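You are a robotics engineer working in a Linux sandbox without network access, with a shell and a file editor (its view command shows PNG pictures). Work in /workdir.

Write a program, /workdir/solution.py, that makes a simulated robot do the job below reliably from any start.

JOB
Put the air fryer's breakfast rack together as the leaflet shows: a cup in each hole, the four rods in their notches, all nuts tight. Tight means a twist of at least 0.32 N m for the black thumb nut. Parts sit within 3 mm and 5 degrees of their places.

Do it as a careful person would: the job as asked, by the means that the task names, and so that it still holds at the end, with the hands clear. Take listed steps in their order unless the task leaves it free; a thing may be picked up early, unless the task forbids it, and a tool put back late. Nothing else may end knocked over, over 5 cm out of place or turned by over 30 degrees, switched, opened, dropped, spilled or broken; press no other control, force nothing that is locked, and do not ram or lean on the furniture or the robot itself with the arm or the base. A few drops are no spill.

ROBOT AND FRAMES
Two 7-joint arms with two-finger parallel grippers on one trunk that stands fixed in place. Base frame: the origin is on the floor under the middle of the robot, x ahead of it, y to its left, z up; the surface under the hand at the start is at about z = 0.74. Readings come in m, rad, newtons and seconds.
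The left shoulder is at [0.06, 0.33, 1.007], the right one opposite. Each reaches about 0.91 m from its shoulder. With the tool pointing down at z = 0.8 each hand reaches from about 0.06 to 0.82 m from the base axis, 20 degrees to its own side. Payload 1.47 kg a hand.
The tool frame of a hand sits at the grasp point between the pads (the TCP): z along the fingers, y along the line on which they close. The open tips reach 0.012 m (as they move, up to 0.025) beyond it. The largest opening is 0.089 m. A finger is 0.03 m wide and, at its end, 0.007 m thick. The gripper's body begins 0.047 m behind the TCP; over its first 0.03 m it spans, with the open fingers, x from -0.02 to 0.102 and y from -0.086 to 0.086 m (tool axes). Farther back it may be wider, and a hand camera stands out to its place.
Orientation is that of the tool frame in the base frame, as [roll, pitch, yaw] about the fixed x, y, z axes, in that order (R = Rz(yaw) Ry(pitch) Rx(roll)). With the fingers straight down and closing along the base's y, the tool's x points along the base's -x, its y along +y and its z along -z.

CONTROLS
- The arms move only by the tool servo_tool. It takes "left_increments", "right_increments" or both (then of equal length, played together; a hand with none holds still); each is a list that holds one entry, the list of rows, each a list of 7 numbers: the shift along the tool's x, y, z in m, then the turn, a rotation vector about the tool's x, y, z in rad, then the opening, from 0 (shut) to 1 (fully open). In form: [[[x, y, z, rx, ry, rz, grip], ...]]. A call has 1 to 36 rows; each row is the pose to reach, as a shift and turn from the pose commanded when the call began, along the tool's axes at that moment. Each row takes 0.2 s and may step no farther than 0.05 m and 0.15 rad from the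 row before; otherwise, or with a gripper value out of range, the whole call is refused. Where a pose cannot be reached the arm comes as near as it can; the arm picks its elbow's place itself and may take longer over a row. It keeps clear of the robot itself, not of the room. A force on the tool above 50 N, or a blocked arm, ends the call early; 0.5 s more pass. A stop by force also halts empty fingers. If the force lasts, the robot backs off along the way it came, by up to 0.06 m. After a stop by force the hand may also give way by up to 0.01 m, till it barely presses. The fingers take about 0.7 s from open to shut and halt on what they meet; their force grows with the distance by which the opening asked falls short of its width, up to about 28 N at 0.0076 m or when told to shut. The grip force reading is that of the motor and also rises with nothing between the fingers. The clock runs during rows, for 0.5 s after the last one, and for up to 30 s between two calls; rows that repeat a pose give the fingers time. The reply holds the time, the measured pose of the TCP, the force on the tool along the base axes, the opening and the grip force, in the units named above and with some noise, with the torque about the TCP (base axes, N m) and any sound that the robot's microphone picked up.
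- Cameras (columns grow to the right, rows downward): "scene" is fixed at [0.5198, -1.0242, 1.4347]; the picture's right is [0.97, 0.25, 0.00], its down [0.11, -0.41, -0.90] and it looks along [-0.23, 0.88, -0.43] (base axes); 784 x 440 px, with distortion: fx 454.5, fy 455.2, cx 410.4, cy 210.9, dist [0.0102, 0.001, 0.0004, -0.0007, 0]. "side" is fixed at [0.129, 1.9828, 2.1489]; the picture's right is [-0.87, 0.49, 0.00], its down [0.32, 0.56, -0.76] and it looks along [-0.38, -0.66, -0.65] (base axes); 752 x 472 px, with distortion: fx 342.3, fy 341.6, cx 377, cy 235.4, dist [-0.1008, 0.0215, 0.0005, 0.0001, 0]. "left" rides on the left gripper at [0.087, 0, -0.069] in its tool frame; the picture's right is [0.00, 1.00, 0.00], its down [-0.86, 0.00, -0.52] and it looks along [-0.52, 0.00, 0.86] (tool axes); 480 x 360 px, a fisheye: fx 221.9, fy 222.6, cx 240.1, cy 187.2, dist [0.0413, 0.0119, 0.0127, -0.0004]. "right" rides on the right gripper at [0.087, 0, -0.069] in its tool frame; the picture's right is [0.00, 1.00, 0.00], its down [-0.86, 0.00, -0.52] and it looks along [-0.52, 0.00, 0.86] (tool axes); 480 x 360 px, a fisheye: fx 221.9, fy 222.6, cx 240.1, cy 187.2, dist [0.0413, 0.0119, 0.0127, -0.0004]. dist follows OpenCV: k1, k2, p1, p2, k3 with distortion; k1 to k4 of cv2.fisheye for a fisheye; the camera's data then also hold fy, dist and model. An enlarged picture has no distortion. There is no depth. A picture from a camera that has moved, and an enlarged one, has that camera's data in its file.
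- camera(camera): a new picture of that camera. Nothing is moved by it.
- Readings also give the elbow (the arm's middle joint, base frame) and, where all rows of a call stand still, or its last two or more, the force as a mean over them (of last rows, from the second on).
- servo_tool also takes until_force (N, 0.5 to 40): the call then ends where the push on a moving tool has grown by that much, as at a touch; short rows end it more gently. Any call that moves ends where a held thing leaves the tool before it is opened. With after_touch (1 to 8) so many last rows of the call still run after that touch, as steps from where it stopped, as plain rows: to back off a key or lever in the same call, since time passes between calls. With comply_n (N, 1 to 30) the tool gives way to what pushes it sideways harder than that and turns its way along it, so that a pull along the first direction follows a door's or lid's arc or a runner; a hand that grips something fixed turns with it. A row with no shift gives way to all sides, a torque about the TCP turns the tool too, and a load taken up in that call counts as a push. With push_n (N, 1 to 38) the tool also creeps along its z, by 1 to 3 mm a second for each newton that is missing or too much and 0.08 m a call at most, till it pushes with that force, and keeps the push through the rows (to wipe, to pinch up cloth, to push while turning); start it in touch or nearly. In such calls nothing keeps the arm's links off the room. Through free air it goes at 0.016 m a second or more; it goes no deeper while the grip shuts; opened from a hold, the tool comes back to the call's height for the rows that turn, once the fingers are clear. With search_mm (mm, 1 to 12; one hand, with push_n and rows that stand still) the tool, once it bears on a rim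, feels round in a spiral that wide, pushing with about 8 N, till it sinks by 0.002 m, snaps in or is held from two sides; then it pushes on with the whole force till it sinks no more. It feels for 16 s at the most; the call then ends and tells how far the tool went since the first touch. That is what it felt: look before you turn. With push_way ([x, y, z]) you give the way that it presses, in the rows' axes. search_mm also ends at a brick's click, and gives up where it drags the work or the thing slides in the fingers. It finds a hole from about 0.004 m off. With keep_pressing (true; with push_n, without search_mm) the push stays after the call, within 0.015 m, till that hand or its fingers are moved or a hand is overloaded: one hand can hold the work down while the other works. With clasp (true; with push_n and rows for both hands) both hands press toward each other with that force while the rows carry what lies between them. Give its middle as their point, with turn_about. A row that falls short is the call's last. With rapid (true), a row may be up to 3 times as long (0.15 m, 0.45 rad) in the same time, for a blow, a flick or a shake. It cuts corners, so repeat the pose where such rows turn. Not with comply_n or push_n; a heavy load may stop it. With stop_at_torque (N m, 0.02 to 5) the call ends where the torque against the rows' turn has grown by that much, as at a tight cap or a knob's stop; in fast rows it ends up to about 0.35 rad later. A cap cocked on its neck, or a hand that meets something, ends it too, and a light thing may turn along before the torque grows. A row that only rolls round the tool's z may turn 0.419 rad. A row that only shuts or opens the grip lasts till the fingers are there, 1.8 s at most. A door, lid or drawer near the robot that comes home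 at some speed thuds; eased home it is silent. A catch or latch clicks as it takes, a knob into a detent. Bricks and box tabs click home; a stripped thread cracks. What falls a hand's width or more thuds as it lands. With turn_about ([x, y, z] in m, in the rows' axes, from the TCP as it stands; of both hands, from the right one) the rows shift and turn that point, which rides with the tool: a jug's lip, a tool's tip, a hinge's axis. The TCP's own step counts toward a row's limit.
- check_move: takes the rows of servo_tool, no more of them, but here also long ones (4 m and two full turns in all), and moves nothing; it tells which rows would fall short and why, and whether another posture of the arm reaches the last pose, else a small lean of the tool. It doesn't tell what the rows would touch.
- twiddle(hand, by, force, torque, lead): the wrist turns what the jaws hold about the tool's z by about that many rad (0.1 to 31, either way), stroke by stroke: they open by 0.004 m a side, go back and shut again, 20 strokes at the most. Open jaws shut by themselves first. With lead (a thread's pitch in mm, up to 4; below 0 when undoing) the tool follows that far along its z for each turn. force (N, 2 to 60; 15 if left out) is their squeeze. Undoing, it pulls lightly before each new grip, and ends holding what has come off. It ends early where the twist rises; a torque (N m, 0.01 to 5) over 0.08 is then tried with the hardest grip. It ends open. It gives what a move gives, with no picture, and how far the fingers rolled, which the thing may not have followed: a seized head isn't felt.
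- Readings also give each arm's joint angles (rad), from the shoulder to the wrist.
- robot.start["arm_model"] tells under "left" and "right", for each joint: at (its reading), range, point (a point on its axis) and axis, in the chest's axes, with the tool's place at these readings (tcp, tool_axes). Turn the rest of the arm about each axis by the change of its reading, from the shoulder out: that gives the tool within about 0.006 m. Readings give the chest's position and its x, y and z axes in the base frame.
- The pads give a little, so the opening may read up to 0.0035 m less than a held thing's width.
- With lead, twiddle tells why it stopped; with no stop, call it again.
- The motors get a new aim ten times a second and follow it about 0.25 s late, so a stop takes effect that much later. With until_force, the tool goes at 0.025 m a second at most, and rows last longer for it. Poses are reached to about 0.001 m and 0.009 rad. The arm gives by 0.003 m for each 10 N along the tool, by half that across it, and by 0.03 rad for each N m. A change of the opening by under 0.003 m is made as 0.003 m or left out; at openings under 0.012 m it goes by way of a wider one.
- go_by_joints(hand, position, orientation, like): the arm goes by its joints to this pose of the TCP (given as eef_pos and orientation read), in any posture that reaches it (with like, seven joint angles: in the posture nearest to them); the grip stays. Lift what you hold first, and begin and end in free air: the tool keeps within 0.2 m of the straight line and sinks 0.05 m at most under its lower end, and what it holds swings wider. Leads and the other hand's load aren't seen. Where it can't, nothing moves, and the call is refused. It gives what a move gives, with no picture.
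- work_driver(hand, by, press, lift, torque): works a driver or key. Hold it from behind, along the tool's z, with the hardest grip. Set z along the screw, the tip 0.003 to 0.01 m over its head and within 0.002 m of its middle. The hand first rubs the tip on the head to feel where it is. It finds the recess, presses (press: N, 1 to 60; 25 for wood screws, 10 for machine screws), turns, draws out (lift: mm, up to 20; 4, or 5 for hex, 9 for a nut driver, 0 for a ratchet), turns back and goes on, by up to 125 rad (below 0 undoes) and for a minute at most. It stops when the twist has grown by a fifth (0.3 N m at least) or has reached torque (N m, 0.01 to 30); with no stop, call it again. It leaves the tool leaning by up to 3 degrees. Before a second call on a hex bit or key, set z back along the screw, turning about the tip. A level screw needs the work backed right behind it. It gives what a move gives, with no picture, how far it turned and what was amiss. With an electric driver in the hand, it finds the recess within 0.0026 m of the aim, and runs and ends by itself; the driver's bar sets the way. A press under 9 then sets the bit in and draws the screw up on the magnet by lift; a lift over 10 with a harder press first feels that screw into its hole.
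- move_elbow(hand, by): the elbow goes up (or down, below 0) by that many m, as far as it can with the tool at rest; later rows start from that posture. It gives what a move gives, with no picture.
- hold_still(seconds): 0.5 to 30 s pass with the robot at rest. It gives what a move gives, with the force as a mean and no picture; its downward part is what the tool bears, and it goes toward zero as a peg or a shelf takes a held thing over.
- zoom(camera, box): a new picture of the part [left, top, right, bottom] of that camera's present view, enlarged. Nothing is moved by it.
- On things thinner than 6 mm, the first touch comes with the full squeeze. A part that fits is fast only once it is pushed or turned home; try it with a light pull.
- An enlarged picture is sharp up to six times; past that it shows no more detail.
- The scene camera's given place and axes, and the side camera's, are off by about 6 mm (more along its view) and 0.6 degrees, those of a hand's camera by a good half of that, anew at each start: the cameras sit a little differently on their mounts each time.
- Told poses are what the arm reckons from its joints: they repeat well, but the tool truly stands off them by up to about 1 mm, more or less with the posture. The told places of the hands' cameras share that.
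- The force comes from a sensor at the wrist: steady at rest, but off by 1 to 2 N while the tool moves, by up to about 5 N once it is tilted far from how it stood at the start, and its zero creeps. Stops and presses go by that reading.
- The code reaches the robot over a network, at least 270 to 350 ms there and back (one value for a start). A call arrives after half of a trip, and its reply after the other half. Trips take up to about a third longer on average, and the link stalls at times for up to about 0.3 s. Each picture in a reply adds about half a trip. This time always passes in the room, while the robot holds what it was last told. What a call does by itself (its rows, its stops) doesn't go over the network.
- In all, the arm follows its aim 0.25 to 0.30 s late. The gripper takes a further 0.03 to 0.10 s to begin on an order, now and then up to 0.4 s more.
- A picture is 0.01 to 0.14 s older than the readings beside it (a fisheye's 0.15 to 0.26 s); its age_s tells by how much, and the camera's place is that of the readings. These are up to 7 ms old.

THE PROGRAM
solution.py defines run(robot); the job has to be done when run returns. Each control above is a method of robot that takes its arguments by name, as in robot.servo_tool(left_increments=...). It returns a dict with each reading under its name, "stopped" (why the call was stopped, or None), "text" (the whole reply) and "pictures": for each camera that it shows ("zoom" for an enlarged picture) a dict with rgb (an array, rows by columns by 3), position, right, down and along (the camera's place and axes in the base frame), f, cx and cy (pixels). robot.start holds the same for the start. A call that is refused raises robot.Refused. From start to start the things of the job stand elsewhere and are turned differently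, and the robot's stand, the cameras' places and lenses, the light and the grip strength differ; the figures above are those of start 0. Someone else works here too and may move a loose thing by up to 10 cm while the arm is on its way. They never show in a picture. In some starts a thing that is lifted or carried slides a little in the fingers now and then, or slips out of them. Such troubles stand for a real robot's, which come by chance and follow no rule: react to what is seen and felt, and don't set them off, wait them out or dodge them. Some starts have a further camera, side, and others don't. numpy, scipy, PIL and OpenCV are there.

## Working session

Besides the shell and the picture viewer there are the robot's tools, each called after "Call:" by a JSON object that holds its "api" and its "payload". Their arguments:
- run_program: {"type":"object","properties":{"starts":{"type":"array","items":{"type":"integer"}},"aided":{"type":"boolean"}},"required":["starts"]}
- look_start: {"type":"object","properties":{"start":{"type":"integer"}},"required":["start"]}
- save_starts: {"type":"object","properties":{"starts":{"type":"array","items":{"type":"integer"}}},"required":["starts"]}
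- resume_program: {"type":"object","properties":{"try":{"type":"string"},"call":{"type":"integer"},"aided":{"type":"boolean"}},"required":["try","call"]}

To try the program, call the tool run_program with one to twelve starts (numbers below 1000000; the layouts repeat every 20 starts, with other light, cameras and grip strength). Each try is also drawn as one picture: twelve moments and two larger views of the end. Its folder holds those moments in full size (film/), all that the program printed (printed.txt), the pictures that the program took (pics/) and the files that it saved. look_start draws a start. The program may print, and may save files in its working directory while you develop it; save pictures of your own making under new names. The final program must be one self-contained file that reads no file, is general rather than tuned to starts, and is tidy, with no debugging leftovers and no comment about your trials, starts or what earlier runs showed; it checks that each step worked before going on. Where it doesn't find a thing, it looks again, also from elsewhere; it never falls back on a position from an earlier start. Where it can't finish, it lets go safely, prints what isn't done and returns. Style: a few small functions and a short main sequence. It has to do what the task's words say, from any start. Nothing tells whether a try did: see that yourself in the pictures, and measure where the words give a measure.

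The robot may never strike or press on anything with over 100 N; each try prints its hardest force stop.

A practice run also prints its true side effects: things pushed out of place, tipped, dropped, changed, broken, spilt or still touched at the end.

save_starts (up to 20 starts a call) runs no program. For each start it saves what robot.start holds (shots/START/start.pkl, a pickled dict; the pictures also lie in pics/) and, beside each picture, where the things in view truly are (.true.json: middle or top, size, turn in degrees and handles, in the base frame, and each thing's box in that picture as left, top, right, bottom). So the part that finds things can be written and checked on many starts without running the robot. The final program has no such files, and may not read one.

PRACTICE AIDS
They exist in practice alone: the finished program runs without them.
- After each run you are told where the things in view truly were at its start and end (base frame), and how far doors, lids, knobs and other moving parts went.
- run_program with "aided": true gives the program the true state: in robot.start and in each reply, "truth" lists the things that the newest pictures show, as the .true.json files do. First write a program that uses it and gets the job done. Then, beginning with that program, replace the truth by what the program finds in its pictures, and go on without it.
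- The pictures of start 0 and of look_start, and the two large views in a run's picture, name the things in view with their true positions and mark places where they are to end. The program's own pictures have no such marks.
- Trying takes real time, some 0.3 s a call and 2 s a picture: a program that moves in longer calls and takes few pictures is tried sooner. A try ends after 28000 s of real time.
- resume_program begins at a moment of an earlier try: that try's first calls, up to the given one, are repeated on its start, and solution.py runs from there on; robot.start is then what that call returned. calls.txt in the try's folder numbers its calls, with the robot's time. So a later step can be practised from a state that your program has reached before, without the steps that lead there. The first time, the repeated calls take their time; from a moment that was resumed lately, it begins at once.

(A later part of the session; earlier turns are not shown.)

```bash
cd /workdir; cat src/1_geometry.py src/2_shapes.py src/3_vision.py; cat dev/build.sh; cat dev/res.sh; cat dev/lib.py; ls dev
```

```text
"""Assembles the air fryer's breakfast rack in the leaflet's order.

Every part is a list of model edges. The hand cameras find a part by matching these edges,
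measure how it sits in the fingers, and measure its place on the rack just before it goes in.

Poses are 4 x 4 matrices. A "hand" pose is the tool frame turned over, so that its z points up
and its x toward the camera when the fingers point down. A part's frame has z up, x along its
length and its origin in the middle of its top (a rod's: on its axis).
"""
from contextlib import suppress
from dataclasses import dataclass, replace
from typing import Callable

import cv2
import numpy as np
from scipy.optimize import least_squares
from scipy.spatial.transform import Rotation

TABLE = 0.74
POST_X, POST_Y = 0.092, 0.060
PLATE_TOP, CUP_TOP, ROD_AXIS, FRAME_TOP, KEEPER_TOP, POST_TOP = 0.020, 0.034, 0.0742, 0.083, 0.091, 0.100
NUT_TOP, NUT_LOOSE = 0.1073, 0.111
POSTS = [(POST_X, POST_Y), (-POST_X, -POST_Y), (POST_X, -POST_Y), (-POST_X, POST_Y)]
CUP_HOLES = [(x, y) for x in (0.0, 0.054, -0.054) for y in (0.032, -0.032)]
NOTCHES = (-0.0405, -0.0135, 0.0135, 0.0405)
TRAY = (0.164, 0.129)  # half the length and width of either tray of parts
MAX_GAP = 0.0888


class Trouble(Exception):
    """A step went wrong."""


class RackLost(Trouble):
    """The rack isn't where it was."""


# ---------------------------------------------------------------- poses

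def pose(x=0.0, y=0.0, z=0.0, yaw=0.0, pitch=0.0, roll=0.0):
    matrix = np.eye(4)
    matrix[:3, :3] = Rotation.from_euler("xyz", [roll, pitch, yaw]).as_matrix()
    matrix[:3, 3] = x, y, z
    return matrix


def twist(vector):
    """The pose made of a shift and a rotation vector."""
    matrix = pose(*vector[:3])
    matrix[:3, :3] = Rotation.from_rotvec(vector[3:]).as_matrix()
    return matrix


def untwist(matrix):
    return np.r_[matrix[:3, 3], Rotation.from_matrix(matrix[:3, :3]).as_rotvec()]


def apply(matrix, points):
    return np.asarray(points) @ matrix[:3, :3].T + matrix[:3, 3]


def heading(matrix):
    return np.arctan2(matrix[1, 0], matrix[0, 0])


def wrap(angle, period=2 * np.pi):
    return (angle + period / 2) % period - period / 2


def apart(a, b):
    """The level distance of two poses."""
    return np.linalg.norm(a[:2, 3] - b[:2, 3])


def tipped(place):
    return place[2, 2] < 0.8


inv = np.linalg.inv
FLIP = pose(roll=np.pi)

# ---------------------------------------------------------------- shapes
# An edge sample is [point, tangent, shade]. Shade is 1 where the tangent's left side (the inside
# of a loop) is the darker one, and 0 where that isn't known. "eye" is the camera in the part's frame.

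def arc(centre, radius, count, shade=0, middle=0.0, half=np.pi):
    angle = middle + half * ((2 * np.arange(count) + 1) / count - 1)
    cos, sin, zero = np.cos(angle), np.sin(angle), np.zeros(count)
    return np.c_[centre + radius * np.c_[cos, sin, zero], -sin, cos, zero, zero + shade]


def line(start, end, count, shade=0):
    span = np.subtract(end, start)
    points = start + (np.arange(count)[:, None] + 0.5) / count * span
    return np.c_[points, np.tile([*span / np.linalg.norm(span), shade], (count, 1))]


def outline(half_x, half_y, z, count, shade=0, corner=0.0):
    x, y = half_x - corner, half_y - corner
    short = max(6, int(count * half_y / half_x))
    edges = [line((s * x, s * half_y, z), (-s * x, s * half_y, z), count, shade) for s in (1, -1)]
    edges += [line((s * half_x, -s * y, z), (s * half_x, s * y, z), short, shade) for s in (1, -1)]
    if corner:
        edges += [arc((sx * x, sy * y, z), corner, 3, shade, np.arctan2(sy, sx), np.pi / 4)
                  for sx in (1, -1) for sy in (1, -1)]
    return np.vstack(edges)


def barrel(eye, start, end, radius, count):
    """The two contour lines of a cylinder."""
    axis = np.subtract(end, start) / np.linalg.norm(np.subtract(end, start))
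    toward = eye - start - axis * ((eye - start) @ axis)
    distance = np.linalg.norm(toward) + 1e-9
    cos = min(radius / distance, 0.99)
    side = np.sqrt(1 - cos ** 2) * np.cross(axis, toward)
    shifts = [radius / distance * (cos * toward + s * side) for s in (1, -1)]
    return np.vstack([line(start + shift, end + shift, count) for shift in shifts])


def cone(eye, top, bottom, height, count, shade=0):
    """The contour of an upright cone with these radii, and the near side of its rim."""
    toward = np.arctan2(eye[1], eye[0])
    half = np.arccos(np.clip((top + (top - bottom) * eye[2] / height) / (np.hypot(*eye[:2]) + 1e-9), -1, 1))
    edges = [arc((0, 0, 0), top, count, shade, toward + np.pi, np.pi - half)] if eye[2] > 0 else []
    if half > 0.4 or not edges:
        edges += [arc((0, 0, -height), bottom, count * 2 // 3, shade, toward, half),
                  arc((0, 0, 0), top, count // 2, 0, toward, half)]
        for angle in (toward + half, toward - half):
            way = np.array([np.cos(angle), np.sin(angle), 0])
            edges.append(line(top * way, bottom * way - (0, 0, height), count // 4))
    return np.vstack(edges)


def post_edges(eye, x=0.0, y=0.0):
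    return np.vstack([arc((x, y, POST_TOP), 0.002, 16),
                      barrel(eye, (x, y, 0.091), (x, y, 0.099), 0.003, 7),
                      barrel(eye, (x, y, 0.084), (x, y, 0.090), 0.003, 3),
                      barrel(eye, (x, y, 0.030), (x, y, 0.080), 0.003, 10)])


def tray_edges(eye):
    return outline(*TRAY, 0, 40, 0, 0.012)


def rim_edges(eye):
    return outline(0.1067, 0.0736, 0.0123, 30, 1, 0.011)


def base_edges(eye):
    collars = [arc((x, y, 0.0182), 0.0064, 20) for x, y in POSTS]
    return np.vstack([rim_edges(eye), *collars, *(post_edges(eye, x, y) for x, y in POSTS)])


def plate_edges(eye):
    return np.vstack([outline(0.102, 0.070, 0, 30), *(arc((x, y, 0), 0.0039, 14) for x, y in POSTS),
                      *(arc((x, y, 0), 0.0208, 32) for x, y in CUP_HOLES)])


def plated_edges(eye):
    return plate_edges(eye) + (0, 0, PLATE_TOP, 0, 0, 0, 0)


def cup_edges(eye):
    return np.vstack([cone(eye, 0.022, 0.0171, 0.030, 36), arc((0, 0, 0.0011), 0.0205, 30)])


def frame_edges(eye):
    edges = []
    for s in (1, -1):
        x = s * POST_Y
        edges += [arc((x, 0, 0), 0.0065, 24), arc((x, 0, 0), 0.0036, 20, 1),
                  barrel(eye, (x, 0, -0.003), (x, 0, -0.061), 0.0065, 8)]
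        if np.hypot(eye[0] - x, eye[1]) > 0.012:
            edges.append(arc((x, 0, -0.062), 0.0065, 8, 0, np.arctan2(eye[1], eye[0] - x), 1.1))
        for start, end in ((0.0, 0.0083), (0.0187, 0.0353), (0.0457, 0.053)):
            edges += [line((s * start, y, 0), (s * end, y, 0), int(400 * (end - start))) for y in (0.0015, -0.0015)]
    edges += [line((x + s, -0.0012, 0), (x + s, 0.0012, 0), 2) for x in NOTCHES for s in (0.0051, -0.0051)]
    return np.vstack(edges)


def rod_edges(eye):
    edges = [barrel(eye, (-0.087, 0, 0), (0.087, 0, 0), 0.006, 30)]
    toward = np.arctan2(eye[1], eye[2])
    for s in (1, -1):
        edges.append(barrel(eye, (s * 0.091, 0, 0), (s * 0.097, 0, 0), 0.0025, 6))
        for x, radius, count in ((0.0885, 0.0057, 14), (0.0986, 0.0022, 8)):
            edges.append(arc((0, 0, s * x), radius, count, 0, toward, 1.2)[:, [2, 1, 0, 5, 4, 3, 6]])
    return np.vstack(edges)


def keeper_edges(eye):
    return np.vstack([outline(0.070, 0.008, 0, 30), *(arc((x, 0, 0), 0.004, 24) for x in (POST_Y, -POST_Y))])


def nut_outline(eye):
    return cone(eye, 0.0126, 0.0126, 0.010, 32, 1)


def nut_edges(eye):
    flutes = [(radius * np.cos(k * np.pi / 18), radius * np.sin(k * np.pi / 18), -0.0011)
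              for k, radius in enumerate([0.01297, 0.01225] * 19)]
    return np.vstack([arc((0, 0, 0), 0.00327, 36), *(line(a, b, 2) for a, b in zip(flutes[:36], flutes[1:]))])


def tipped_cup_edges(eye):
    return cone(eye, 0.022, 0.0171, 0.030, 36)


def tipped_frame_edges(eye):
    y = np.copysign(0.0015, eye[1])
    edges = [line((-0.053, y, -0.038), (0.053, y, -0.038), 24)]
    for x in (POST_Y, -POST_Y):
        edges.append(barrel(eye, (x, 0, -0.002), (x, 0, -0.060), 0.0065, 10))
        edges += [arc((x, 0, z), 0.0065, 5, 0, np.arctan2(eye[1], eye[0] - x), 1.0) for z in (0, -0.062)]
    for x in NOTCHES:
        edges.append(line((x - 0.003, y, -0.011), (x + 0.003, y, -0.011), 2))
        for s in (1, -1):
            edges += [line((x + s * 0.0055, y, 0), (x + s * 0.013, y, 0), 3),
                      line((x + s * 0.0031, y, -0.003), (x + s * 0.0031, y, -0.011), 3)]
    return np.vstack(edges)


def tipped_keeper_edges(eye):
    y = np.copysign(0.008, eye[1])
    edges = [line((x, y, 0), (x, y, -0.008), 6) for x in (0.07, -0.07)]
    for z, far in ((0, eye[2] > 0), (-0.008, eye[2] < -0.008)):
        edges.append(line((-0.07, -y if far else y, z), (0.07, -y if far else y, z), 30))
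        if far:
            edges += [line((x, y, z), (x, -y, z), 3) for x in (0.07, -0.07)]
    return np.vstack(edges)


def tipped_nut_edges(eye):
    rims = ((0.0033, 0), (0.0126, -0.0008), (0.0126, -0.0098), (0.007, -0.016), (0.0033, -0.016))
    edges = np.vstack([*(arc((0, 0, z), radius, 32) for radius, z in rims),
                       barrel(eye, (0, 0, -0.001), (0, 0, -0.009), 0.0128, 8),
                       barrel(eye, (0, 0, -0.0125), (0, 0, -0.016), 0.007, 5)])
    rays = edges[:, None, :3] + np.linspace(0.004, 0.2, 40)[:, None] * (eye - edges[:, None, :3])
    solid = np.interp(-rays[..., 2], (0, 0.0098, 0.0125, 0.016), (0.0122, 0.0122, 0.0066, 0.0066), 0, 0)
    return edges[(np.hypot(rays[..., 0], rays[..., 1]) >= solid).all(axis=1)]


def on_its_side(shape):
    return lambda eye: shape(eye[[0, 2, 1]])[:, [0, 2, 1, 3, 5, 4, 6]]


def squashed(shape, share):
    return lambda eye: shape(eye) * (1, share, 1, 1, share, 1, 1)


def block(x, y, z):
    """A box from its three spans, as its two far corners; it hides what lies behind it."""
    return np.sort(np.array([x, y, z], float), axis=1).T


def tip_reach(gap):
    """How far the fingertips reach beyond the grasp point."""
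    return np.interp(gap, [0, 0.013, 0.027, 0.044, 0.062, MAX_GAP], [0.0243, 0.025, 0.025, 0.0235, 0.0206, 0.012])


def gripper_blocks(gap):
    tip, face = -tip_reach(gap), gap / 2
    blocks = [block((-0.03, 0.024), (-0.06, 0.06), (0.044, 0.06))]
    for s in (1, -1):
        blocks += [block((-0.016, 0.016), (s * (face - 0.0005), s * (face + 0.008)), (tip - 0.001, tip + 0.04)),
                   block((-0.009, 0.009), (s * face, s * (face + 0.014)), (tip + 0.006, tip + 0.045)),
                   block((-0.015, 0.015), (s * face, s * (face + 0.04)), (tip + 0.04, 0.06))]
    return blocks

# ---------------------------------------------------------------- vision

def camera_pose(picture):
    matrix = pose(*picture["position"])
    axes = np.c_[picture["right"], picture["down"], picture["along"]]
    matrix[:3, :3] = Rotation.from_matrix(axes).as_matrix()
    return matrix


def pixels(lens, points):
    """Where points, given in the camera's frame, show in its picture."""
    flat, depth = points[..., :2], np.maximum(points[..., 2:], 1e-4)
    if lens.get("model") == "fisheye":
        radius = np.linalg.norm(flat, axis=-1, keepdims=True) + 1e-12
        angle = np.arctan2(radius, depth)
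        flat = flat / radius * angle * np.polyval([*lens["dist"][::-1], 1], angle ** 2)
    else:
        flat = flat / depth
    return flat * (lens["f"], lens.get("fy", lens["f"])) + (lens["cx"], lens["cy"])


def gradients(image):
    """The colour gradients along x and y, and the strength from which one counts as an edge."""
    smooth = cv2.GaussianBlur(16 * np.sqrt(image.astype(np.float32) + 4), (0, 0), 0.9)
    gx, gy = (cv2.Sobel(smooth, -1, dx, 1 - dx, scale=1 / 8) for dx in (1, 0))
    grain = np.sqrt((gx ** 2 + gy ** 2).sum(axis=2))[image.max(axis=2) > 0]
    return gx, gy, float(np.clip(1.5 * np.median(grain), 0.8, 3.0)) if grain.size else 3.0


def edge_maps(gx, gy, floor, spread):
    """Edge strength from 0 to 1: 16 maps by the way that it gets lighter, then 8 for either way."""
    xx, xy, yy = (gx * gx).sum(axis=2), (gx * gy).sum(axis=2), (gy * gy).sum(axis=2)
    light_x, light_y = gx.sum(axis=2), gy.sum(axis=2)
    kernel = cv2.getStructuringElement(cv2.MORPH_ELLIPSE, (2 * spread + 1,) * 2)
    maps = np.empty((24, *xx.shape), np.float32)
    for k in range(8):
        cos, sin = np.float32(np.cos(k * np.pi / 8)), np.float32(np.sin(k * np.pi / 8))
        across = np.maximum(cos * cos * xx + 2 * cos * sin * xy + sin * sin * yy, 0)
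        edge = np.maximum(np.sqrt(across) - np.sqrt(np.maximum(xx + yy - across, 0)) - floor / 2, 0)
        edge /= edge + 2 * floor
        rising = cos * light_x + sin * light_y > 0
        for index, strength in ((k, edge * rising), (k + 8, edge * ~rising), (k + 16, edge)):
            maps[index] = cv2.GaussianBlur(cv2.dilate(strength, kernel), (0, 0), 0.6 * spread)
    return maps


def map_index(normal, shade):
    way = np.round(np.arctan2(normal[:, 1], normal[:, 0]) * 8 / np.pi).astype(int)
    return np.where(shade > 0, way % 16, 16 + way % 8)


class View:
    """A picture with its camera's pose, and the boxes that hide things in it."""

    def __init__(self, picture, camera, screens=()):
        self.picture, self.camera, self.screens = picture, camera, list(screens)
        self.gx, self.gy, self.floor = gradients(picture["rgb"])
        self.size = np.array(self.gx.shape[1::-1])

    def project(self, place, points):
        return pixels(self.picture, apply(inv(self.camera) @ place, points))

    def hidden(self, points):
        """Which points of the base frame lie behind a box."""
        hidden = np.zeros(len(points), bool)
        for place, blocks in self.screens:
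            eye = apply(inv(place), self.camera[:3, 3])
            rays = apply(inv(place), points) - eye + 1e-12
            crossing = (np.array(blocks) - eye)[:, :, None] / rays
            enter, leave = crossing.min(axis=1).max(axis=2), crossing.max(axis=1).min(axis=2)
            hidden |= ((enter < leave) & (leave > 0) & (enter < 0.995)).any(axis=0)
        return hidden

    def edges(self, shape, place):
        """A shape's visible edge samples: their points, pixels, normals in the picture and shades."""
        edges = shape(apply(inv(place), self.camera[:3, 3]))
        at = self.project(place, edges[:, :3])
        tangent = self.project(place, edges[:, :3] + 1e-5 * edges[:, 3:6]) - at
        normal = tangent[:, ::-1] * (-1, 1) / (np.linalg.norm(tangent, axis=1, keepdims=True) + 1e-12)
        shown = ((at > 3) & (at < self.size - 4)).all(axis=1) & ~self.hidden(apply(place, edges[:, :3]))
        return edges[shown, :3], at[shown], normal[shown], edges[shown, 6]

    def scale(self, place, points):
        """Pixels to the metre at these points."""
        return self.picture["f"] / np.median(apply(inv(self.camera) @ place, points)[:, 2])

    def match(self, at, normal, shade, window):
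        """How far along each normal the picture has its edge, and how sure that edge is."""
        steps = np.arange(-round(2 * window) - 2, round(2 * window) + 3) / 2
        slope = 0
        for aside in (-1.5, 0, 1.5):
            grid = (at + aside * normal[:, ::-1] * (1, -1))[:, None] + steps[:, None] * normal[:, None]
            gx, gy = (cv2.remap(g, grid.astype(np.float32), None, cv2.INTER_LINEAR) for g in (self.gx, self.gy))
            slope = slope + (gx * normal[:, None, :1] + gy * normal[:, None, 1:]) / 3
        strength = np.linalg.norm(slope, axis=2) * ((slope.sum(axis=2) > 0) | (shade[:, None] == 0))
        middle = strength[:, 2:-2]
        peak = (middle > strength[:, 1:-3]) & (middle >= strength[:, 3:-1]) & (middle > self.floor)
        sureness = peak * middle / (middle + 3 * self.floor)
        best = np.argmax(sureness * np.exp(-0.8 * (steps[2:-2] / window) ** 2), axis=1)
        rows = np.arange(len(at))
        before, top, after = (strength[rows, best + k] for k in (0, 2, 4))
        fine = np.clip((after - before) / np.maximum(2 * (2 * top - before - after), 1e-6), -0.5, 0.5)
        return steps[best + 2] + fine, sureness[rows, best]


def refine(views, shape, start, prior, slack, windows):
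    """Pulls a shape's edges onto those of the views. Returns its pose and the share that matches."""
    place, share = start, 0.0
    for window in windows:
        rows = []
        for view in views:
            points, at, normal, shade = view.edges(shape, place)
            if len(points):
                scale = view.scale(place, points)
                reach = np.clip(window * scale, 2.5, 25)
                moves = [((view.project(place @ twist(1e-5 * way), points) - at) * normal).sum(axis=1) / 1e-5
                         for way in np.eye(6)]
                rows.append(np.c_[(*moves, *view.match(at, normal, shade, reach),
                                   np.tile([max(0.6, reach / 4), 0.8 + 0.00015 * scale], (len(at), 1)))])
        if sum(map(len, rows)) < 12:
            return start, 0.0
        rows = np.vstack(rows)
        slopes, (offset, sureness, soft, near) = rows[:, :6] * slack, rows[:, 6:].T
        strayed, step = untwist(inv(prior) @ place) / slack, np.zeros(6)
        for _ in range(5):
            weight = 0.15 * sureness / soft ** 2 / (1 + ((offset - slopes @ step) / soft) ** 2)
            step = np.linalg.solve(slopes.T * weight @ slopes + np.eye(6), slopes.T * weight @ offset - strayed)
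        place = place @ twist(step * slack)
        share = np.mean((sureness > 0) & (abs(offset - slopes @ step) < near))
    return place, share


def best_of(fits):
    return max(fits, key=lambda found: found[1], default=(None, 0.0))


def fit(views, shape, guess, slack, tries=4):
    """The best pose of a shape within the slack (3 shifts, 3 turns, in its axes) round a guess."""
    slack = np.maximum(slack, 1e-6)
    samples = np.random.default_rng(0).uniform(-1, 1, (5000, 6)) * slack
    samples[:1500] *= np.linspace(0, 0.6, 1500)[:, None]
    turns = Rotation.from_rotvec(samples[:, 3:]).as_matrix()
    score, grain = np.zeros(len(samples)), max(slack[:3].max() / 8, 0.0004)
    for view in views:
        points, _, normal, shade = (a[::2] for a in view.edges(shape, guess))
        if len(points):
            maps = edge_maps(view.gx, view.gy, view.floor, int(np.clip(grain * view.scale(guess, points), 1, 12)))
            at = view.project(guess, points @ turns.transpose(0, 2, 1) + samples[:, None, :3])
            at = np.clip(at + 0.5, 0, view.size - 1).astype(int)
            score += maps[map_index(normal, shade), at[..., 1], at[..., 0]].sum(axis=1)
    fits = []
    for _ in range(tries):
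        best = samples[np.argmax(score)]
        score[(abs(samples - best)[:, :3].max(axis=1) < 2 * grain)] -= score.max() * 0.1
        windows = np.r_[2.0, 1.5, 1.0, 0.7] * grain
        fits.append(refine(views, shape, guess @ twist(best), guess, slack, [*windows, 0.0005, 0.0004, 0.0003]))
    return best_of(fits)


def track(views, shape, guess, slack):
    """Fits a shape near where it should be and, if that matches poorly, in a wider range too."""
    near = fit(views, shape, guess, slack)
    return near if near[1] > 0.72 else best_of([near, fit(views, shape, guess, 3 * np.array(slack))])


def template(shape, cell):
    """A shape's top edges in three groups: its long sides, its ends, and where its sides must not go on."""
    edges = shape(np.array([0, 0, 10.0]))
    edges = edges[(abs(edges[:, 5]) < 0.1) & (abs(edges[:, 2] - edges[0, 2]) < 0.0065)]
    edges = edges[np.unique(np.round(edges[:, :2] / (2 * cell)), axis=0, return_index=True)[1]]
    end = edges[:, 0].max()
    long = (abs(edges[:, 3]) > 0.999) & (abs(edges[:, 0]) < 0.7 * end)
    if long.sum() < 8:
        return edges, edges, edges[:0]
    side = abs(edges[long, 1]).max()
    beyond = [line((s * (end + 0.002), y, 0), (s * (end + 0.014), y, 0), 4) for s in (1, -1) for y in (side, -side)]
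    return edges[long], edges[~long], np.vstack(beyond)


def scan(view, shape, level, middle, span, yaws, paint=None):
    """Searches a level plane for a shape. Returns (score, pose) of its likeliest places."""
    cell = 0.0012
    groups = template(shape, cell)
    half, border = int(span / cell), int(np.hypot(*np.vstack(groups)[:, :2].T).max() / cell) + 2
    grid = np.arange(-half - border, half + border + 1) * cell
    x, y = np.meshgrid(middle[0] + grid, middle[1] - grid)
    at = view.project(np.eye(4), np.dstack([x, y, np.full_like(x, TABLE + level)])).astype(np.float32)
    image = cv2.remap(view.picture["rgb"], at, None, cv2.INTER_LINEAR)
    maps, size, inner = edge_maps(*gradients(image), 1), 2 * half + 1, np.s_[border:-border, border:-border]
    best, best_yaw = np.zeros((2, size, size), np.float32)
    for yaw in yaws:
        means = np.zeros((3, size, size), np.float32)
        for mean, edges in zip(means, groups):
            points, tangent = (apply(pose(yaw=yaw), part)[:, :2] * (1, -1) for part in (edges[:, :3], edges[:, 3:6]))
            index = map_index(tangent[:, ::-1] * (-1, 1), edges[:, 6])
            for k, (column, row) in zip(index, np.round(points / cell).astype(int) + border):
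                mean += maps[k, row:row + size, column:column + size]
            mean /= max(len(edges), 1)
        score = np.sqrt(means[0] * np.maximum(means[1] - 0.7 * means[2], 0))
        best_yaw[score > best] = yaw
        best = np.maximum(best, score)
    if paint:
        best *= paint(image.astype(np.float32))[inner]
    peaks = (best >= cv2.dilate(best, np.ones((17, 17)))) & (best > 0.1)
    hits = sorted(zip(best[peaks], x[inner][peaks], y[inner][peaks], best_yaw[peaks]), reverse=True)
    return [(score, pose(x, y, TABLE + level, yaw)) for score, x, y, yaw in hits[:12]]
#!/bin/bash
# dev build: sources + hooks (+ extra file)
cd /workdir; (for f in src/[1-9]_*.py; do cat $f; echo; done; [ -n "$1" ] && cat $1; cat dev/hooks.py) > solution.py; python3 -c "import ast;ast.parse(open('solution.py').read())"
#!/bin/bash
# res.sh RUNDIR STEP [extra]: build for a resume; prints the call number
cd /workdir; (echo "def run(robot):"; echo "    rack=restore(robot,'$1','$2')"; echo "    for arm in rack.arms: back_off(arm)"; echo "    assemble(rack)"; [ -n "$3" ] && cat $3) > /tmp/res.py; dev/build.sh /tmp/res.py
python3 -c "
import pickle,glob
f=glob.glob('/workdir/runs/$1/ck$2.pkl')[0]; print(f.split('/')[3],pickle.load(open(f,'rb'))['calls'])"
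import pickle,glob,sys,time,json
for f in sorted(glob.glob('/workdir/src/[1-3]_*.py')): exec(open(f).read())
np.set_printoptions(precision=2,suppress=True,linewidth=170)
def overlay(view,items,gamma=.6):
    im=np.ascontiguousarray((255*(view.picture['rgb']/255.)**gamma).astype('uint8'))
    for shape,place in items:
        pts,at,n,sh=view.edges(shape,place)
        if not len(at): continue
        off,s=view.match(at,n,sh,3)
        for q,o,w in zip(at,off,s): cv2.circle(im,(int(q[0]*8),int(q[1]*8)),7,(0,255,0) if w>0 and abs(o)<1.3 else (255,60,255),-1,cv2.LINE_AA,3)
    return im
def sheet(ims,name,cols=4):
    w=max(i.shape[1] for i in ims); h=max(i.shape[0] for i in ims)
    W=np.zeros((h*((len(ims)+cols-1)//cols),w*cols,3),'uint8')
    for k,i in enumerate(ims): W[k//cols*h:k//cols*h+i.shape[0],k%cols*w:k%cols*w+i.shape[1]]=i
    cv2.imwrite(name,W[...,::-1])
def truth(s):
    th={}
    for f in glob.glob(f'/workdir/shots/{s}/pics/*.true.json'):
        for t in json.load(open(f))['things']: th[(t['name'],tuple(t['centre']))]=t
    return list(th.values())
def loadfit(run,n):
    d=glob.glob(f'/workdir/runs/{run:03d}_*/fits')[0] if isinstance(run,int) else run+'/fits'
    f=pickle.load(open(f'{d}/{n:03d}.pkl','rb')); vs=[]
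    for key,cam,scr in f['views']:
        p=pickle.load(open(f'{d}/v{key}.pkl','rb')); p['rgb']=cv2.imdecode(p['rgb'],1); vs.append(View(p,cam,scr))
    f['views']=vs; return f
def fitdims(maker,params,pslack,groups,windows=(.003,.002,.0015,.001,.0007,.0005,.0004,.0003,.0003)):
    """groups: list of [views,pose,slack]; maker(*params)->shape"""
    params=np.array(params,float); p0=params.copy(); pslack=np.array(pslack,float); n=len(params); pri=[g[1].copy() for g in groups]
    for w in windows:
        A=[];b=[];W=[];S=[]
        for gi,(views,place,slack) in enumerate(groups):
            for v in views:
                eye=apply(inv(place),v.camera[:3,3]); E=maker(*params)(eye)
                at=v.project(place,E[:,:3]); t=v.project(place,E[:,:3]+1e-5*E[:,3:6])-at; nm=t[:,::-1]*(-1,1)/(np.linalg.norm(t,axis=1,keepdims=True)+1e-12)
                ok=((at>3)&(at<v.size-4)).all(1)&~v.hidden(apply(place,E[:,:3]))
                J=np.zeros((len(E),n+6*len(groups)))
                for k in range(n):
                    E2=maker(*(params+1e-6*np.eye(n)[k]))(eye)
                    if len(E2)==len(E): J[:,k]=((v.project(place,E2[:,:3])-at)*nm).sum(1)/1e-6*pslack[k]
                for k in range(6): J[:,n+6*gi+k]=((v.project(place@twist(1e-5*np.eye(6)[k]),E[:,:3])-at)*nm).sum(1)/1e-5*max(slack[k],1e-7)
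                reach=np.clip(w*v.scale(place,E[ok,:3]),2.5,25); off,s=v.match(at[ok],nm[ok],E[ok,6],reach)
                A.append(J[ok]);b.append(off);W.append(s);S.append(np.full(len(s),max(.6,reach/4)))
        A=np.vstack(A);b,W,S=map(np.concatenate,(b,W,S)); x=np.zeros(A.shape[1])
        st=np.concatenate([(params-p0)/pslack]+[untwist(inv(p)@g[1])/np.maximum(g[2],1e-7) for p,g in zip(pri,groups)])
        for _ in range(6):
            ww=.15*W/S**2/(1+((b-A@x)/S)**2); x=np.linalg.solve(A.T*ww@A+np.eye(len(x)),A.T*ww@b-st)
        params+=x[:n]*pslack
        for gi,g in enumerate(groups): g[1]=g[1]@twist(x[n+6*gi:n+6*gi+6]*np.array(g[2]))
    print('share',np.mean((W>0)&(abs(b-A@x)<1.3)))
    return params
def kept(run,s,name):
    d=pickle.load(open(f'/workdir/runs/{run:03d}_start{s}/{name}.pkl','rb'))
    d['views']=[View({**p,'rgb':cv2.imdecode(p['rgb'],1)},c,sc) for p,c,sc in d['views']]; return d
S12=[0,1,2,3,4,5,6,7,10,12,17,19]
def ortho(v,c,half,z,cell=.0012):
    g=np.arange(-int(half/cell),int(half/cell)+1)*cell; x,y=np.meshgrid(c[0]+g,c[1]-g)
    return cv2.remap(v.picture['rgb'],v.project(np.eye(4),np.dstack([x,y,np.full_like(x,z)])).astype(np.float32),None,cv2.INTER_LINEAR)
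base.py
build.sh
final.py
final_031.py
final_051.py
hooks.py
lib.py
mont.py
ortho.py
res.sh
sol_030.py
vis0.py
x_data.py
x_drop.py
x_drop2.py
x_elbow.py
x_inject.py
x_look.py
x_multi.py
x_nut.py
x_nut2.py
x_nut3.py
x_nut4.py
x_pinch.py
x_search.py
x_settle.py
```

```bash
cd /workdir; cat runs/051_start56/printed.txt; cat runs/051_start59/printed.txt; ls runs/051_start56; head -c 3000 runs/051_start56/calls.txt
```

```text
Attempt 1: the egg cup didn't go home
Attempt 2: the egg cup didn't go home
Attempt 3: the egg cup didn't go home
Attempt 4: the egg cup didn't go home
Attempt 5: the egg cup didn't go home
Attempt 6: the egg cup didn't go home
Attempt 7: the egg cup didn't go home
Attempt 8: the egg cup didn't go home
Not done: egg cup, egg cup, egg cup, egg cup, egg cup, egg cup, side frame, side frame, sausage rod, sausage rod, sausage rod, sausage rod, keeper bar, keeper bar, thumb nut, thumb nut, thumb nut, thumb nut, tightening the nuts
Attempt 1: the thumb nut isn't on its seat
Attempt 2: the thumb nut isn't on its seat
Attempt 1: the fingers met something on the way to the thumb nut
Attempt 2: the fingers met something on the way to the thumb nut
Attempt 3: the fingers met something on the way to the thumb nut
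Attempt 4: the fingers met something on the way to the thumb nut
Attempt 5: stopped in row 4 (right hand): the force on the tool passed its limit at 60 N (the readings are from after the stop); the commanded pose is now the measured one
Attempt 6: the fingers met something on the way to the thumb nut
Attempt 7: stopped in row 4 (right hand): the force on the tool passed its limit at 55 N (the readings are from after the stop); the commanded pose is now the measured one
Attempt 8: stopped in row 2 (right hand): the force on the tool passed its limit at 81 N (the readings are from after the stop); the commanded pose is now the measured one
Not done: thumb nut, thumb nut, tightening the nuts
calls.txt
film
film.png
pics
printed.txt
solution.py
1 3.4 s go_by_joints
2 4.7 s servo_tool
3 7.6 s go_by_joints
4 8.8 s servo_tool
5 9.1 s camera
6 12.0 s go_by_joints
7 13.2 s servo_tool
8 13.5 s zoom
9 15.0 s go_by_joints
10 16.2 s servo_tool
11 16.5 s zoom
12 19.7 s go_by_joints
13 21.0 s servo_tool
14 21.3 s zoom
15 26.7 s go_by_joints
16 28.0 s servo_tool
17 28.2 s zoom
18 34.9 s go_by_joints
19 36.2 s servo_tool
20 36.5 s camera
21 39.4 s go_by_joints
22 40.6 s servo_tool
23 42.7 s go_by_joints
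24 44.0 s servo_tool
25 44.3 s camera
26 47.3 s go_by_joints
27 48.6 s servo_tool
28 48.9 s zoom
29 50.3 s go_by_joints
30 51.6 s servo_tool
31 51.9 s zoom
32 55.1 s go_by_joints
33 56.3 s servo_tool
34 56.6 s zoom
35 62.1 s go_by_joints
36 63.3 s servo_tool
37 63.6 s zoom
38 71.2 s go_by_joints
39 72.4 s servo_tool
40 72.7 s camera
41 74.7 s go_by_joints
42 76.0 s servo_tool
43 76.2 s camera
44 80.4 s go_by_joints
45 81.7 s servo_tool
46 81.9 s zoom
47 82.4 s zoom
48 84.1 s servo_tool
49 85.7 s servo_tool
50 87.6 s servo_tool
51 89.6 s servo_tool
52 91.3 s servo_tool
53 92.9 s servo_tool
54 94.5 s servo_tool
55 96.4 s go_by_joints
56 97.7 s servo_tool
57 98.0 s zoom
58 98.4 s zoom
59 99.1 s zoom
60 99.6 s zoom
61 100.0 s zoom
62 100.5 s zoom
63 100.9 s zoom
64 103.5 s servo_tool
65 105.5 s servo_tool
66 111.0 s servo_tool
67 112.5 s servo_tool
68 113.9 s servo_tool
69 115.0 s servo_tool
70 116.6 s servo_tool
71 118.0 s go_by_joints
72 119.3 s servo_tool
73 119.5 s zoom
74 120.0 s zoom
75 121.5 s servo_tool
76 122.8 s go_by_joints
77 124.0 s servo_tool
78 124.3 s zoom
79 124.8 s zoom
80 126.4 s servo_tool
81 128.1 s servo_tool
82 130.2 s servo_tool
83 132.2 s servo_tool
84 133.8 s servo_tool
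85 140.2 s servo_tool
86 141.6 s servo_tool
87 143.1 s servo_tool
88 144.7 s servo_tool
89 147.5 s go_by_joints
90 149.6 s servo_tool
91 149.9 s camera
92 153.2 s go_by_joints
93 154.5 s servo_tool
94 154.8 s zoom
95 156.3 s servo_tool
96 158.0 s servo_tool
97 159.6 s servo_tool
98 162.2 s servo_tool
99 163.9 s servo_tool
100 165.6 s servo_tool
101 167.0 s servo_tool
102 169.2 s go_by_joints
103 170.4 s servo_tool
104 170.7 s zoom
105 171.6 s zoom
106 172.2 s zoom
107 173.8 s servo_tool
108 176.2 s servo_tool
109 178.2 s servo_tool
110 180.1 s servo_tool
111 182.5 s servo_tool
112 183.9 s go_by_joints
113 185.1 s servo_tool
114 185.4 s zoom
115 186.2 s zoom
116 186.8 s zoom
117 188.2 s servo_tool
118 190.5 s servo_tool
119 192.5 s servo_tool
120 194.3 s servo_tool
121 196.8 s servo_tool
122 198.0 s go_by_joints
123 199.2 s servo_tool
124 199.5 s zoom
125 200.3 s zoom
126 201.0 s zoom
127 202.3 s servo_tool
128 204.6 s servo_tool
129 206.1 s servo_tool
130 207.8 s servo_tool
131 209.5 s servo_tool
132 211.9 s servo_tool
133 213.3 s go_by_joints
134 214.5 s servo_tool
135 214.8 s zoom
136 215.7 s zoom
137 216.3 s zoom
138 217.7 s servo_tool
139 220.0 s servo_tool
140 221.7 s servo_tool
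141 223.6 s servo_tool
142 226.0 s servo_tool
143 227.2 s go_by_joints
144 228.5 s servo_tool
145 228.8 s zoom
146 229.6 s zoom
147
```

```bash
cd /workdir; ls runs/051_start56/pics | head -80; cat dev/hooks.py; cat dev/mont.py
```

```text
000_left.json
000_left.png
000_right.json
000_right.png
000_scene.json
000_scene.png
000_side.json
000_side.png
006_right.json
006_right.png
010_zoom.json
010_zoom.png
013_zoom.json
013_zoom.png
017_zoom.json
017_zoom.png
021_zoom.json
021_zoom.png
025_right.json
025_right.png
031_left.json
031_left.png
035_zoom.json
035_zoom.png
038_zoom.json
038_zoom.png
042_zoom.json
042_zoom.png
046_zoom.json
046_zoom.png
050_left.json
050_left.png
053_left.json
053_left.png
058_zoom.json
058_zoom.png
059_zoom.json
059_zoom.png
071_zoom.json
071_zoom.png
073_zoom.json
073_zoom.png
074_zoom.json
074_zoom.png
075_zoom.json
075_zoom.png
076_zoom.json
076_zoom.png
077_zoom.json
077_zoom.png
078_zoom.json
078_zoom.png
091_zoom.json
091_zoom.png
092_zoom.json
092_zoom.png
096_zoom.json
096_zoom.png
098_zoom.json
098_zoom.png
113_left.json
113_left.png
116_zoom.json
116_zoom.png
128_zoom.json
128_zoom.png
129_zoom.json
129_zoom.png
130_zoom.json
130_zoom.png
139_zoom.json
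139_zoom.png
140_zoom.json
140_zoom.png
142_zoom.json
142_zoom.png
151_zoom.json
151_zoom.png
152_zoom.json
152_zoom.png
import pickle,time,os
np.set_printoptions(precision=2,suppress=True,linewidth=200)
DBG={'calls':0,'clock':0,'n':0,'t0':time.time(),'step':''}
LOG=open('log.txt','w')
def note(*a): print('[%d %.0fs f%d]'%(DBG['calls'],DBG['clock'],DBG['n']),*[str(round(x,4) if isinstance(x,float) else x).replace('np.float64','') for x in a],flush=True,file=LOG)
def checkpoint(k,rack):
    note('=== step',k,'real %.0f'%(time.time()-DBG['t0'])); DBG['step']=k
    pickle.dump(dict(calls=DBG['calls'],arms=[{a:b for a,b in arm.__dict__.items() if a!='robot'} for arm in rack.arms],pose=rack.pose,parts=[(p[0].name,p[1]) for p in rack.parts]),open(f'ck{k}.pkl','wb'))
def snap(rack,trouble):
    print('step',DBG['step'],'call',DBG['calls'],end=' ')
    k=DBG['step']; checkpoint('t%d'%DBG['calls'],rack); DBG['step']=k
class Proxy:
    def __init__(s,r): s._r=r; s.start=r.start; s.Refused=r.Refused
    def __getattr__(s,n):
        f=getattr(s._r,n)
        def g(**k):
            DBG['calls']+=1
            if DBG['calls']>2200 or time.time()-DBG['t0']>3600: raise RuntimeError('dev guard')
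            r=f(**k); DBG['clock']=r.get('clock',DBG['clock']); DBG['last']=r
            if r.get('stopped') and 'as much as was asked' not in r['stopped']: note('STOP',n,r['stopped'][:300])
            ex=[l for l in r['text'].split('\n') if n not in('zoom','camera') and not l.startswith(('left','right','chest','clock','head pan','stopped in row'))]
            if ex: note('TEXT',n,ex)
            return r
        return g
def restore(robot,run,k):
    import glob
    d=pickle.load(open(glob.glob(f'/workdir/runs/{run}/ck{k}.pkl')[0],'rb')); DBG['calls']=d['calls']
    arms=[]
    for a in d['arms']:
        arm=Arm.__new__(Arm); arm.lost=None; arm.misses=[]; arm.__dict__.update(a); arm.robot=robot; arms.append(arm)
    rack=Rack(tuple(arms)); K={k.name:k for k in (PLATE,CUP,FRAME,ROD,KEEPER,NUT)}
    rack.pose=d['pose']; rack.parts=[(K[a],b) for a,b in d['parts']]
    return rack
_fit=fit
def fit(views,shape,guess,slack,tries=4):
    p,q=_fit(views,shape,guess,slack,tries); DBG['n']+=1
    os.makedirs('fits',exist_ok=True)
    if 'model' not in views[0].picture:
        ims=[]
        for v in views:
            im=np.ascontiguousarray((255*(v.picture['rgb']/255.)**.6).astype('uint8'))
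            pts,at,n,sh=v.edges(shape,p)
            if len(at):
                off,s=v.match(at,n,sh,3); near=.8+.00015*v.scale(p,pts)
                for a,o,w in zip(at,off,s): cv2.circle(im,(int(a[0]*8),int(a[1]*8)),7,(0,255,0) if w>0 and abs(o)<near else (255,60,255),-1,cv2.LINE_AA,3)
            cv2.putText(im,'f%d %s %.2f'%(DBG['n'],getattr(shape,'__name__','')[:-6],q),(3,14),0,.5,(255,255,0),1); ims.append(im)
        for k,im in enumerate(ims): cv2.imwrite('fits/%03d_%d.jpg'%(DBG['n'],k),im[...,::-1])
    for v in views:
        if not hasattr(v,'key'):
            DBG['v']=DBG.get('v',0)+1; v.key=DBG['v']
            pickle.dump({**v.picture,'rgb':cv2.imencode('.webp',v.picture['rgb'],[cv2.IMWRITE_WEBP_QUALITY,97])[1]},open('fits/v%d.pkl'%v.key,'wb'))
    pickle.dump(dict(views=[(v.key,v.camera,v.screens) for v in views],shape=getattr(shape,'__name__',''),guess=guess,slack=slack,pose=p,share=q,step=DBG['step']),open('fits/%03d.pkl'%DBG['n'],'wb'))
    return p,q
_run=run
def run(robot):
    try: _run(Proxy(robot))
    except Trouble as e: note('TROUBLE',e); print('TROUBLE',DBG['step'],e)
    print('real %.0f'%(time.time()-DBG['t0']))
import sys,glob
from PIL import Image,ImageDraw
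import numpy as np
# usage: mont.py out cols [opts g=gamma r=180 s=scale] files
out=sys.argv[1]; n=int(sys.argv[2]); opts=dict(a.split('=') for a in sys.argv[3:] if '=' in a); fs=[a for a in sys.argv[3:] if '=' not in a]
ims=[]
for f in fs:
    im=Image.open(f).convert('RGB')
    if 'g' in opts: im=Image.fromarray((255*(np.array(im)/255.)**float(opts['g'])).astype('uint8'))
    if 'r' in opts: im=im.rotate(int(opts['r']))
    if 's' in opts: s=float(opts['s']); im=im.resize((int(im.width*s),int(im.height*s)),Image.LANCZOS)
    ImageDraw.Draw(im).text((3,3),f.split('/')[-1][:-4],fill=(255,255,0)); ims.append(im)
w=max(i.width for i in ims);h=max(i.height for i in ims)
W=Image.new('RGB',(w*n,h*((len(ims)+n-1)//n)))
for i,im in enumerate(ims): W.paste(im,((i%n)*w,(i//n)*h))
W.save(out)
```

```bash
cd /workdir; P=runs/051_start56/pics; python3 dev/mont.py /tmp/m.png 4 g=0.7 $P/091_zoom.png $P/092_zoom.png $P/116_zoom.png $P/128_zoom.png $P/129_zoom.png $P/130_zoom.png $P/139_zoom.png $P/142_zoom.png; dev/build.sh
```

```text
(no output)
```

View /tmp/m.png

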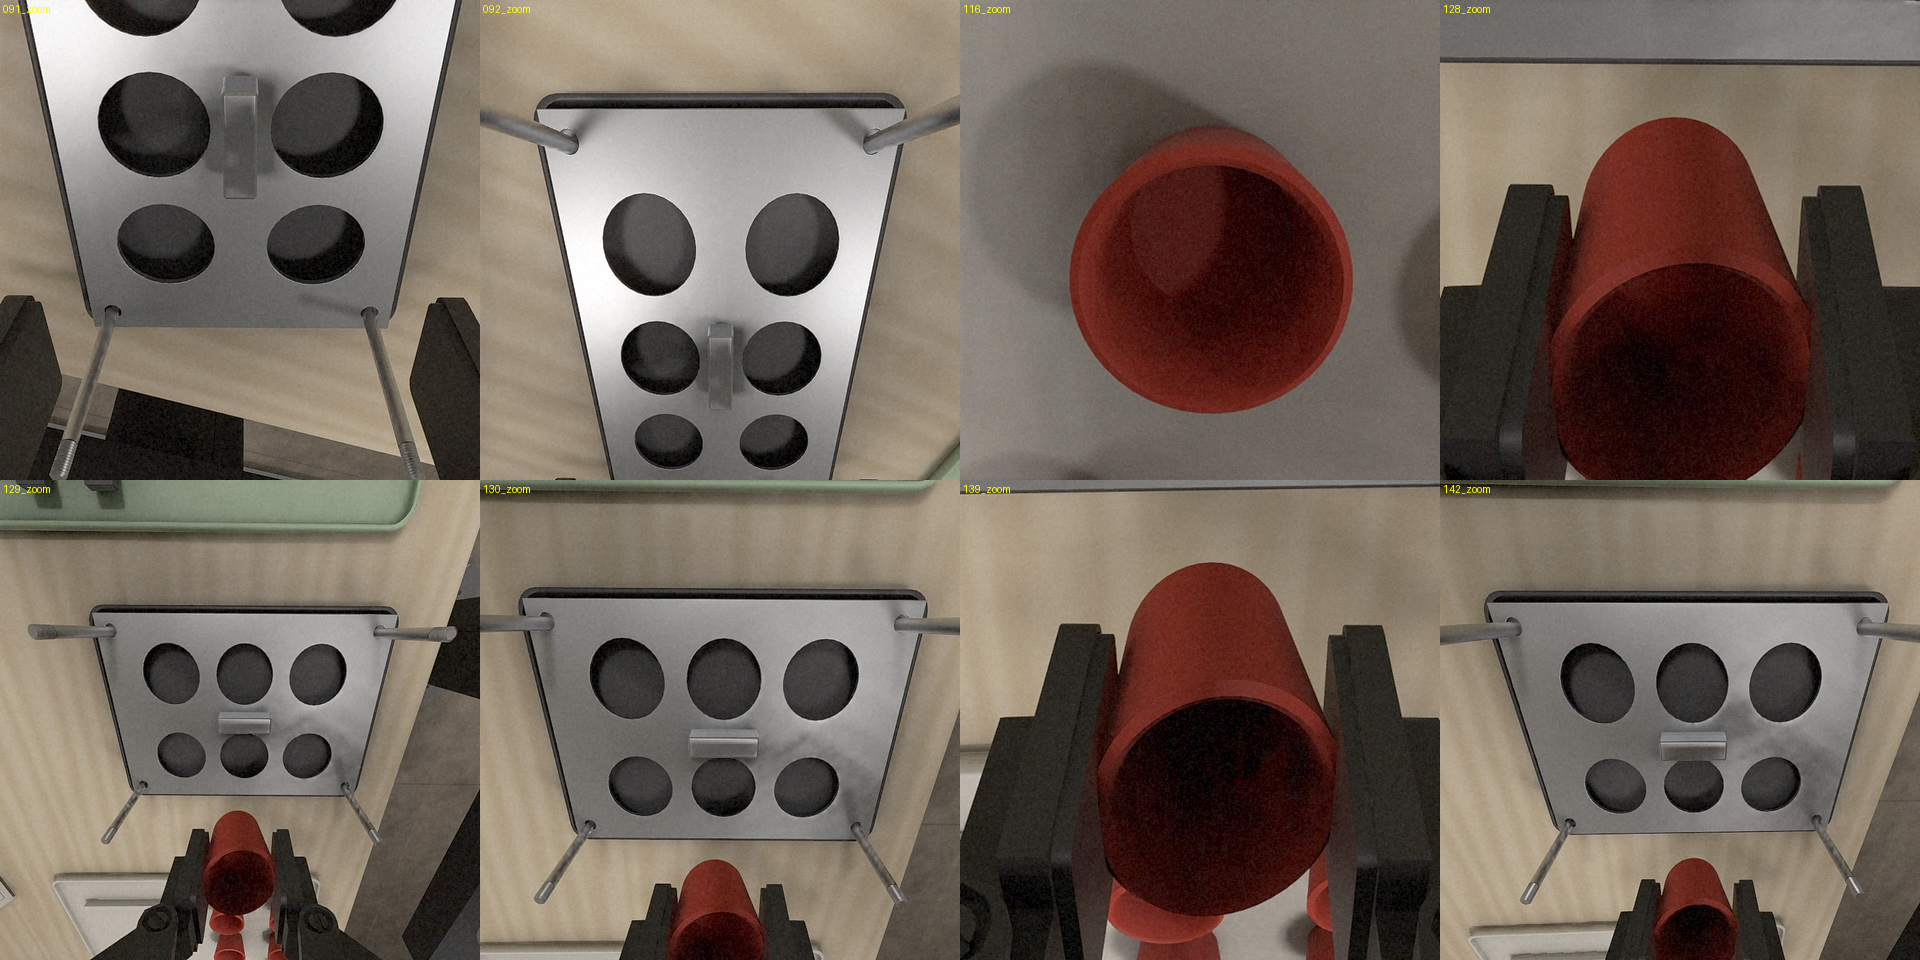

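Call:
{"api": "run_program", "payload": {"starts": [56]}}

```text
start 56: the program ran to its end; ended at 1765 s after 875 calls; force stops 0; side effects: none; picture: runs/052_start56/film.png
truly, at the start (base frame, m): rack base middle [0.498, 0.097, 0.79], turned 21.0 degrees; cup plate middle [0.603, 0.366, 0.766], turned -88.0 degrees; egg cup middle [0.476, 0.439, 0.759], turned -88.0 degrees; egg cup middle [0.478, 0.363, 0.759], turned -88.0 degrees; egg cup middle [0.48, 0.287, 0.759], turned -88.0 degrees; egg cup middle [0.402, 0.437, 0.759], turned -88.0 degrees; egg cup middle [0.404, 0.361, 0.759], turned -88.0 degrees; egg cup middle [0.406, 0.285, 0.759], turned -88.0 degrees; side frame middle [0.663, -0.16, 0.775], turned -90.0 degrees; keeper bar middle [0.581, -0.16, 0.756], turned -90.0 degrees; side frame middle [0.623, -0.16, 0.775], turned -90.0 degrees; keeper bar middle [0.543, -0.16, 0.756], turned -90.0 degrees; sausage rod middle [0.503, -0.205, 0.758], turned 0.0 degrees; sausage rod middle [0.465, -0.205, 0.758], turned 0.0 degrees; sausage rod middle [0.427, -0.205, 0.758], turned 0.0 degrees; sausage rod middle [0.389, -0.205, 0.758], turned 0.0 degrees
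truly, at the end (base frame, m): rack base middle [0.462, 0.038, 0.79], turned -2.0 degrees; cup plate middle [0.461, 0.037, 0.769], turned 178.0 degrees; egg cup middle [0.462, 0.069, 0.759], turned 164.0 degrees; egg cup middle [0.46, 0.004, 0.759], turned 175.0 degrees; egg cup middle [0.513, 0.004, 0.759], turned 96.0 degrees; egg cup middle [0.516, 0.068, 0.759], turned 71.0 degrees; egg cup middle [0.409, 0.071, 0.759], turned -96.0 degrees; egg cup middle [0.406, 0.007, 0.759], turned -81.0 degrees; side frame middle [0.37, 0.04, 0.792], turned -92.0 degrees; keeper bar middle [0.37, 0.042, 0.827], turned -92.0 degrees; side frame middle [0.554, 0.035, 0.792], turned -92.0 degrees; keeper bar middle [0.554, 0.036, 0.827], turned -92.0 degrees; sausage rod middle [0.461, -0.003, 0.814], turned -92.0 degrees; sausage rod middle [0.461, 0.024, 0.814], turned -92.0 degrees; sausage rod middle [0.463, 0.051, 0.814], turned -92.0 degrees; sausage rod middle [0.463, 0.079, 0.814], turned -92.0 degrees
step 7 call 301 Attempt 1: the side frame didn't go home
real 1399
```

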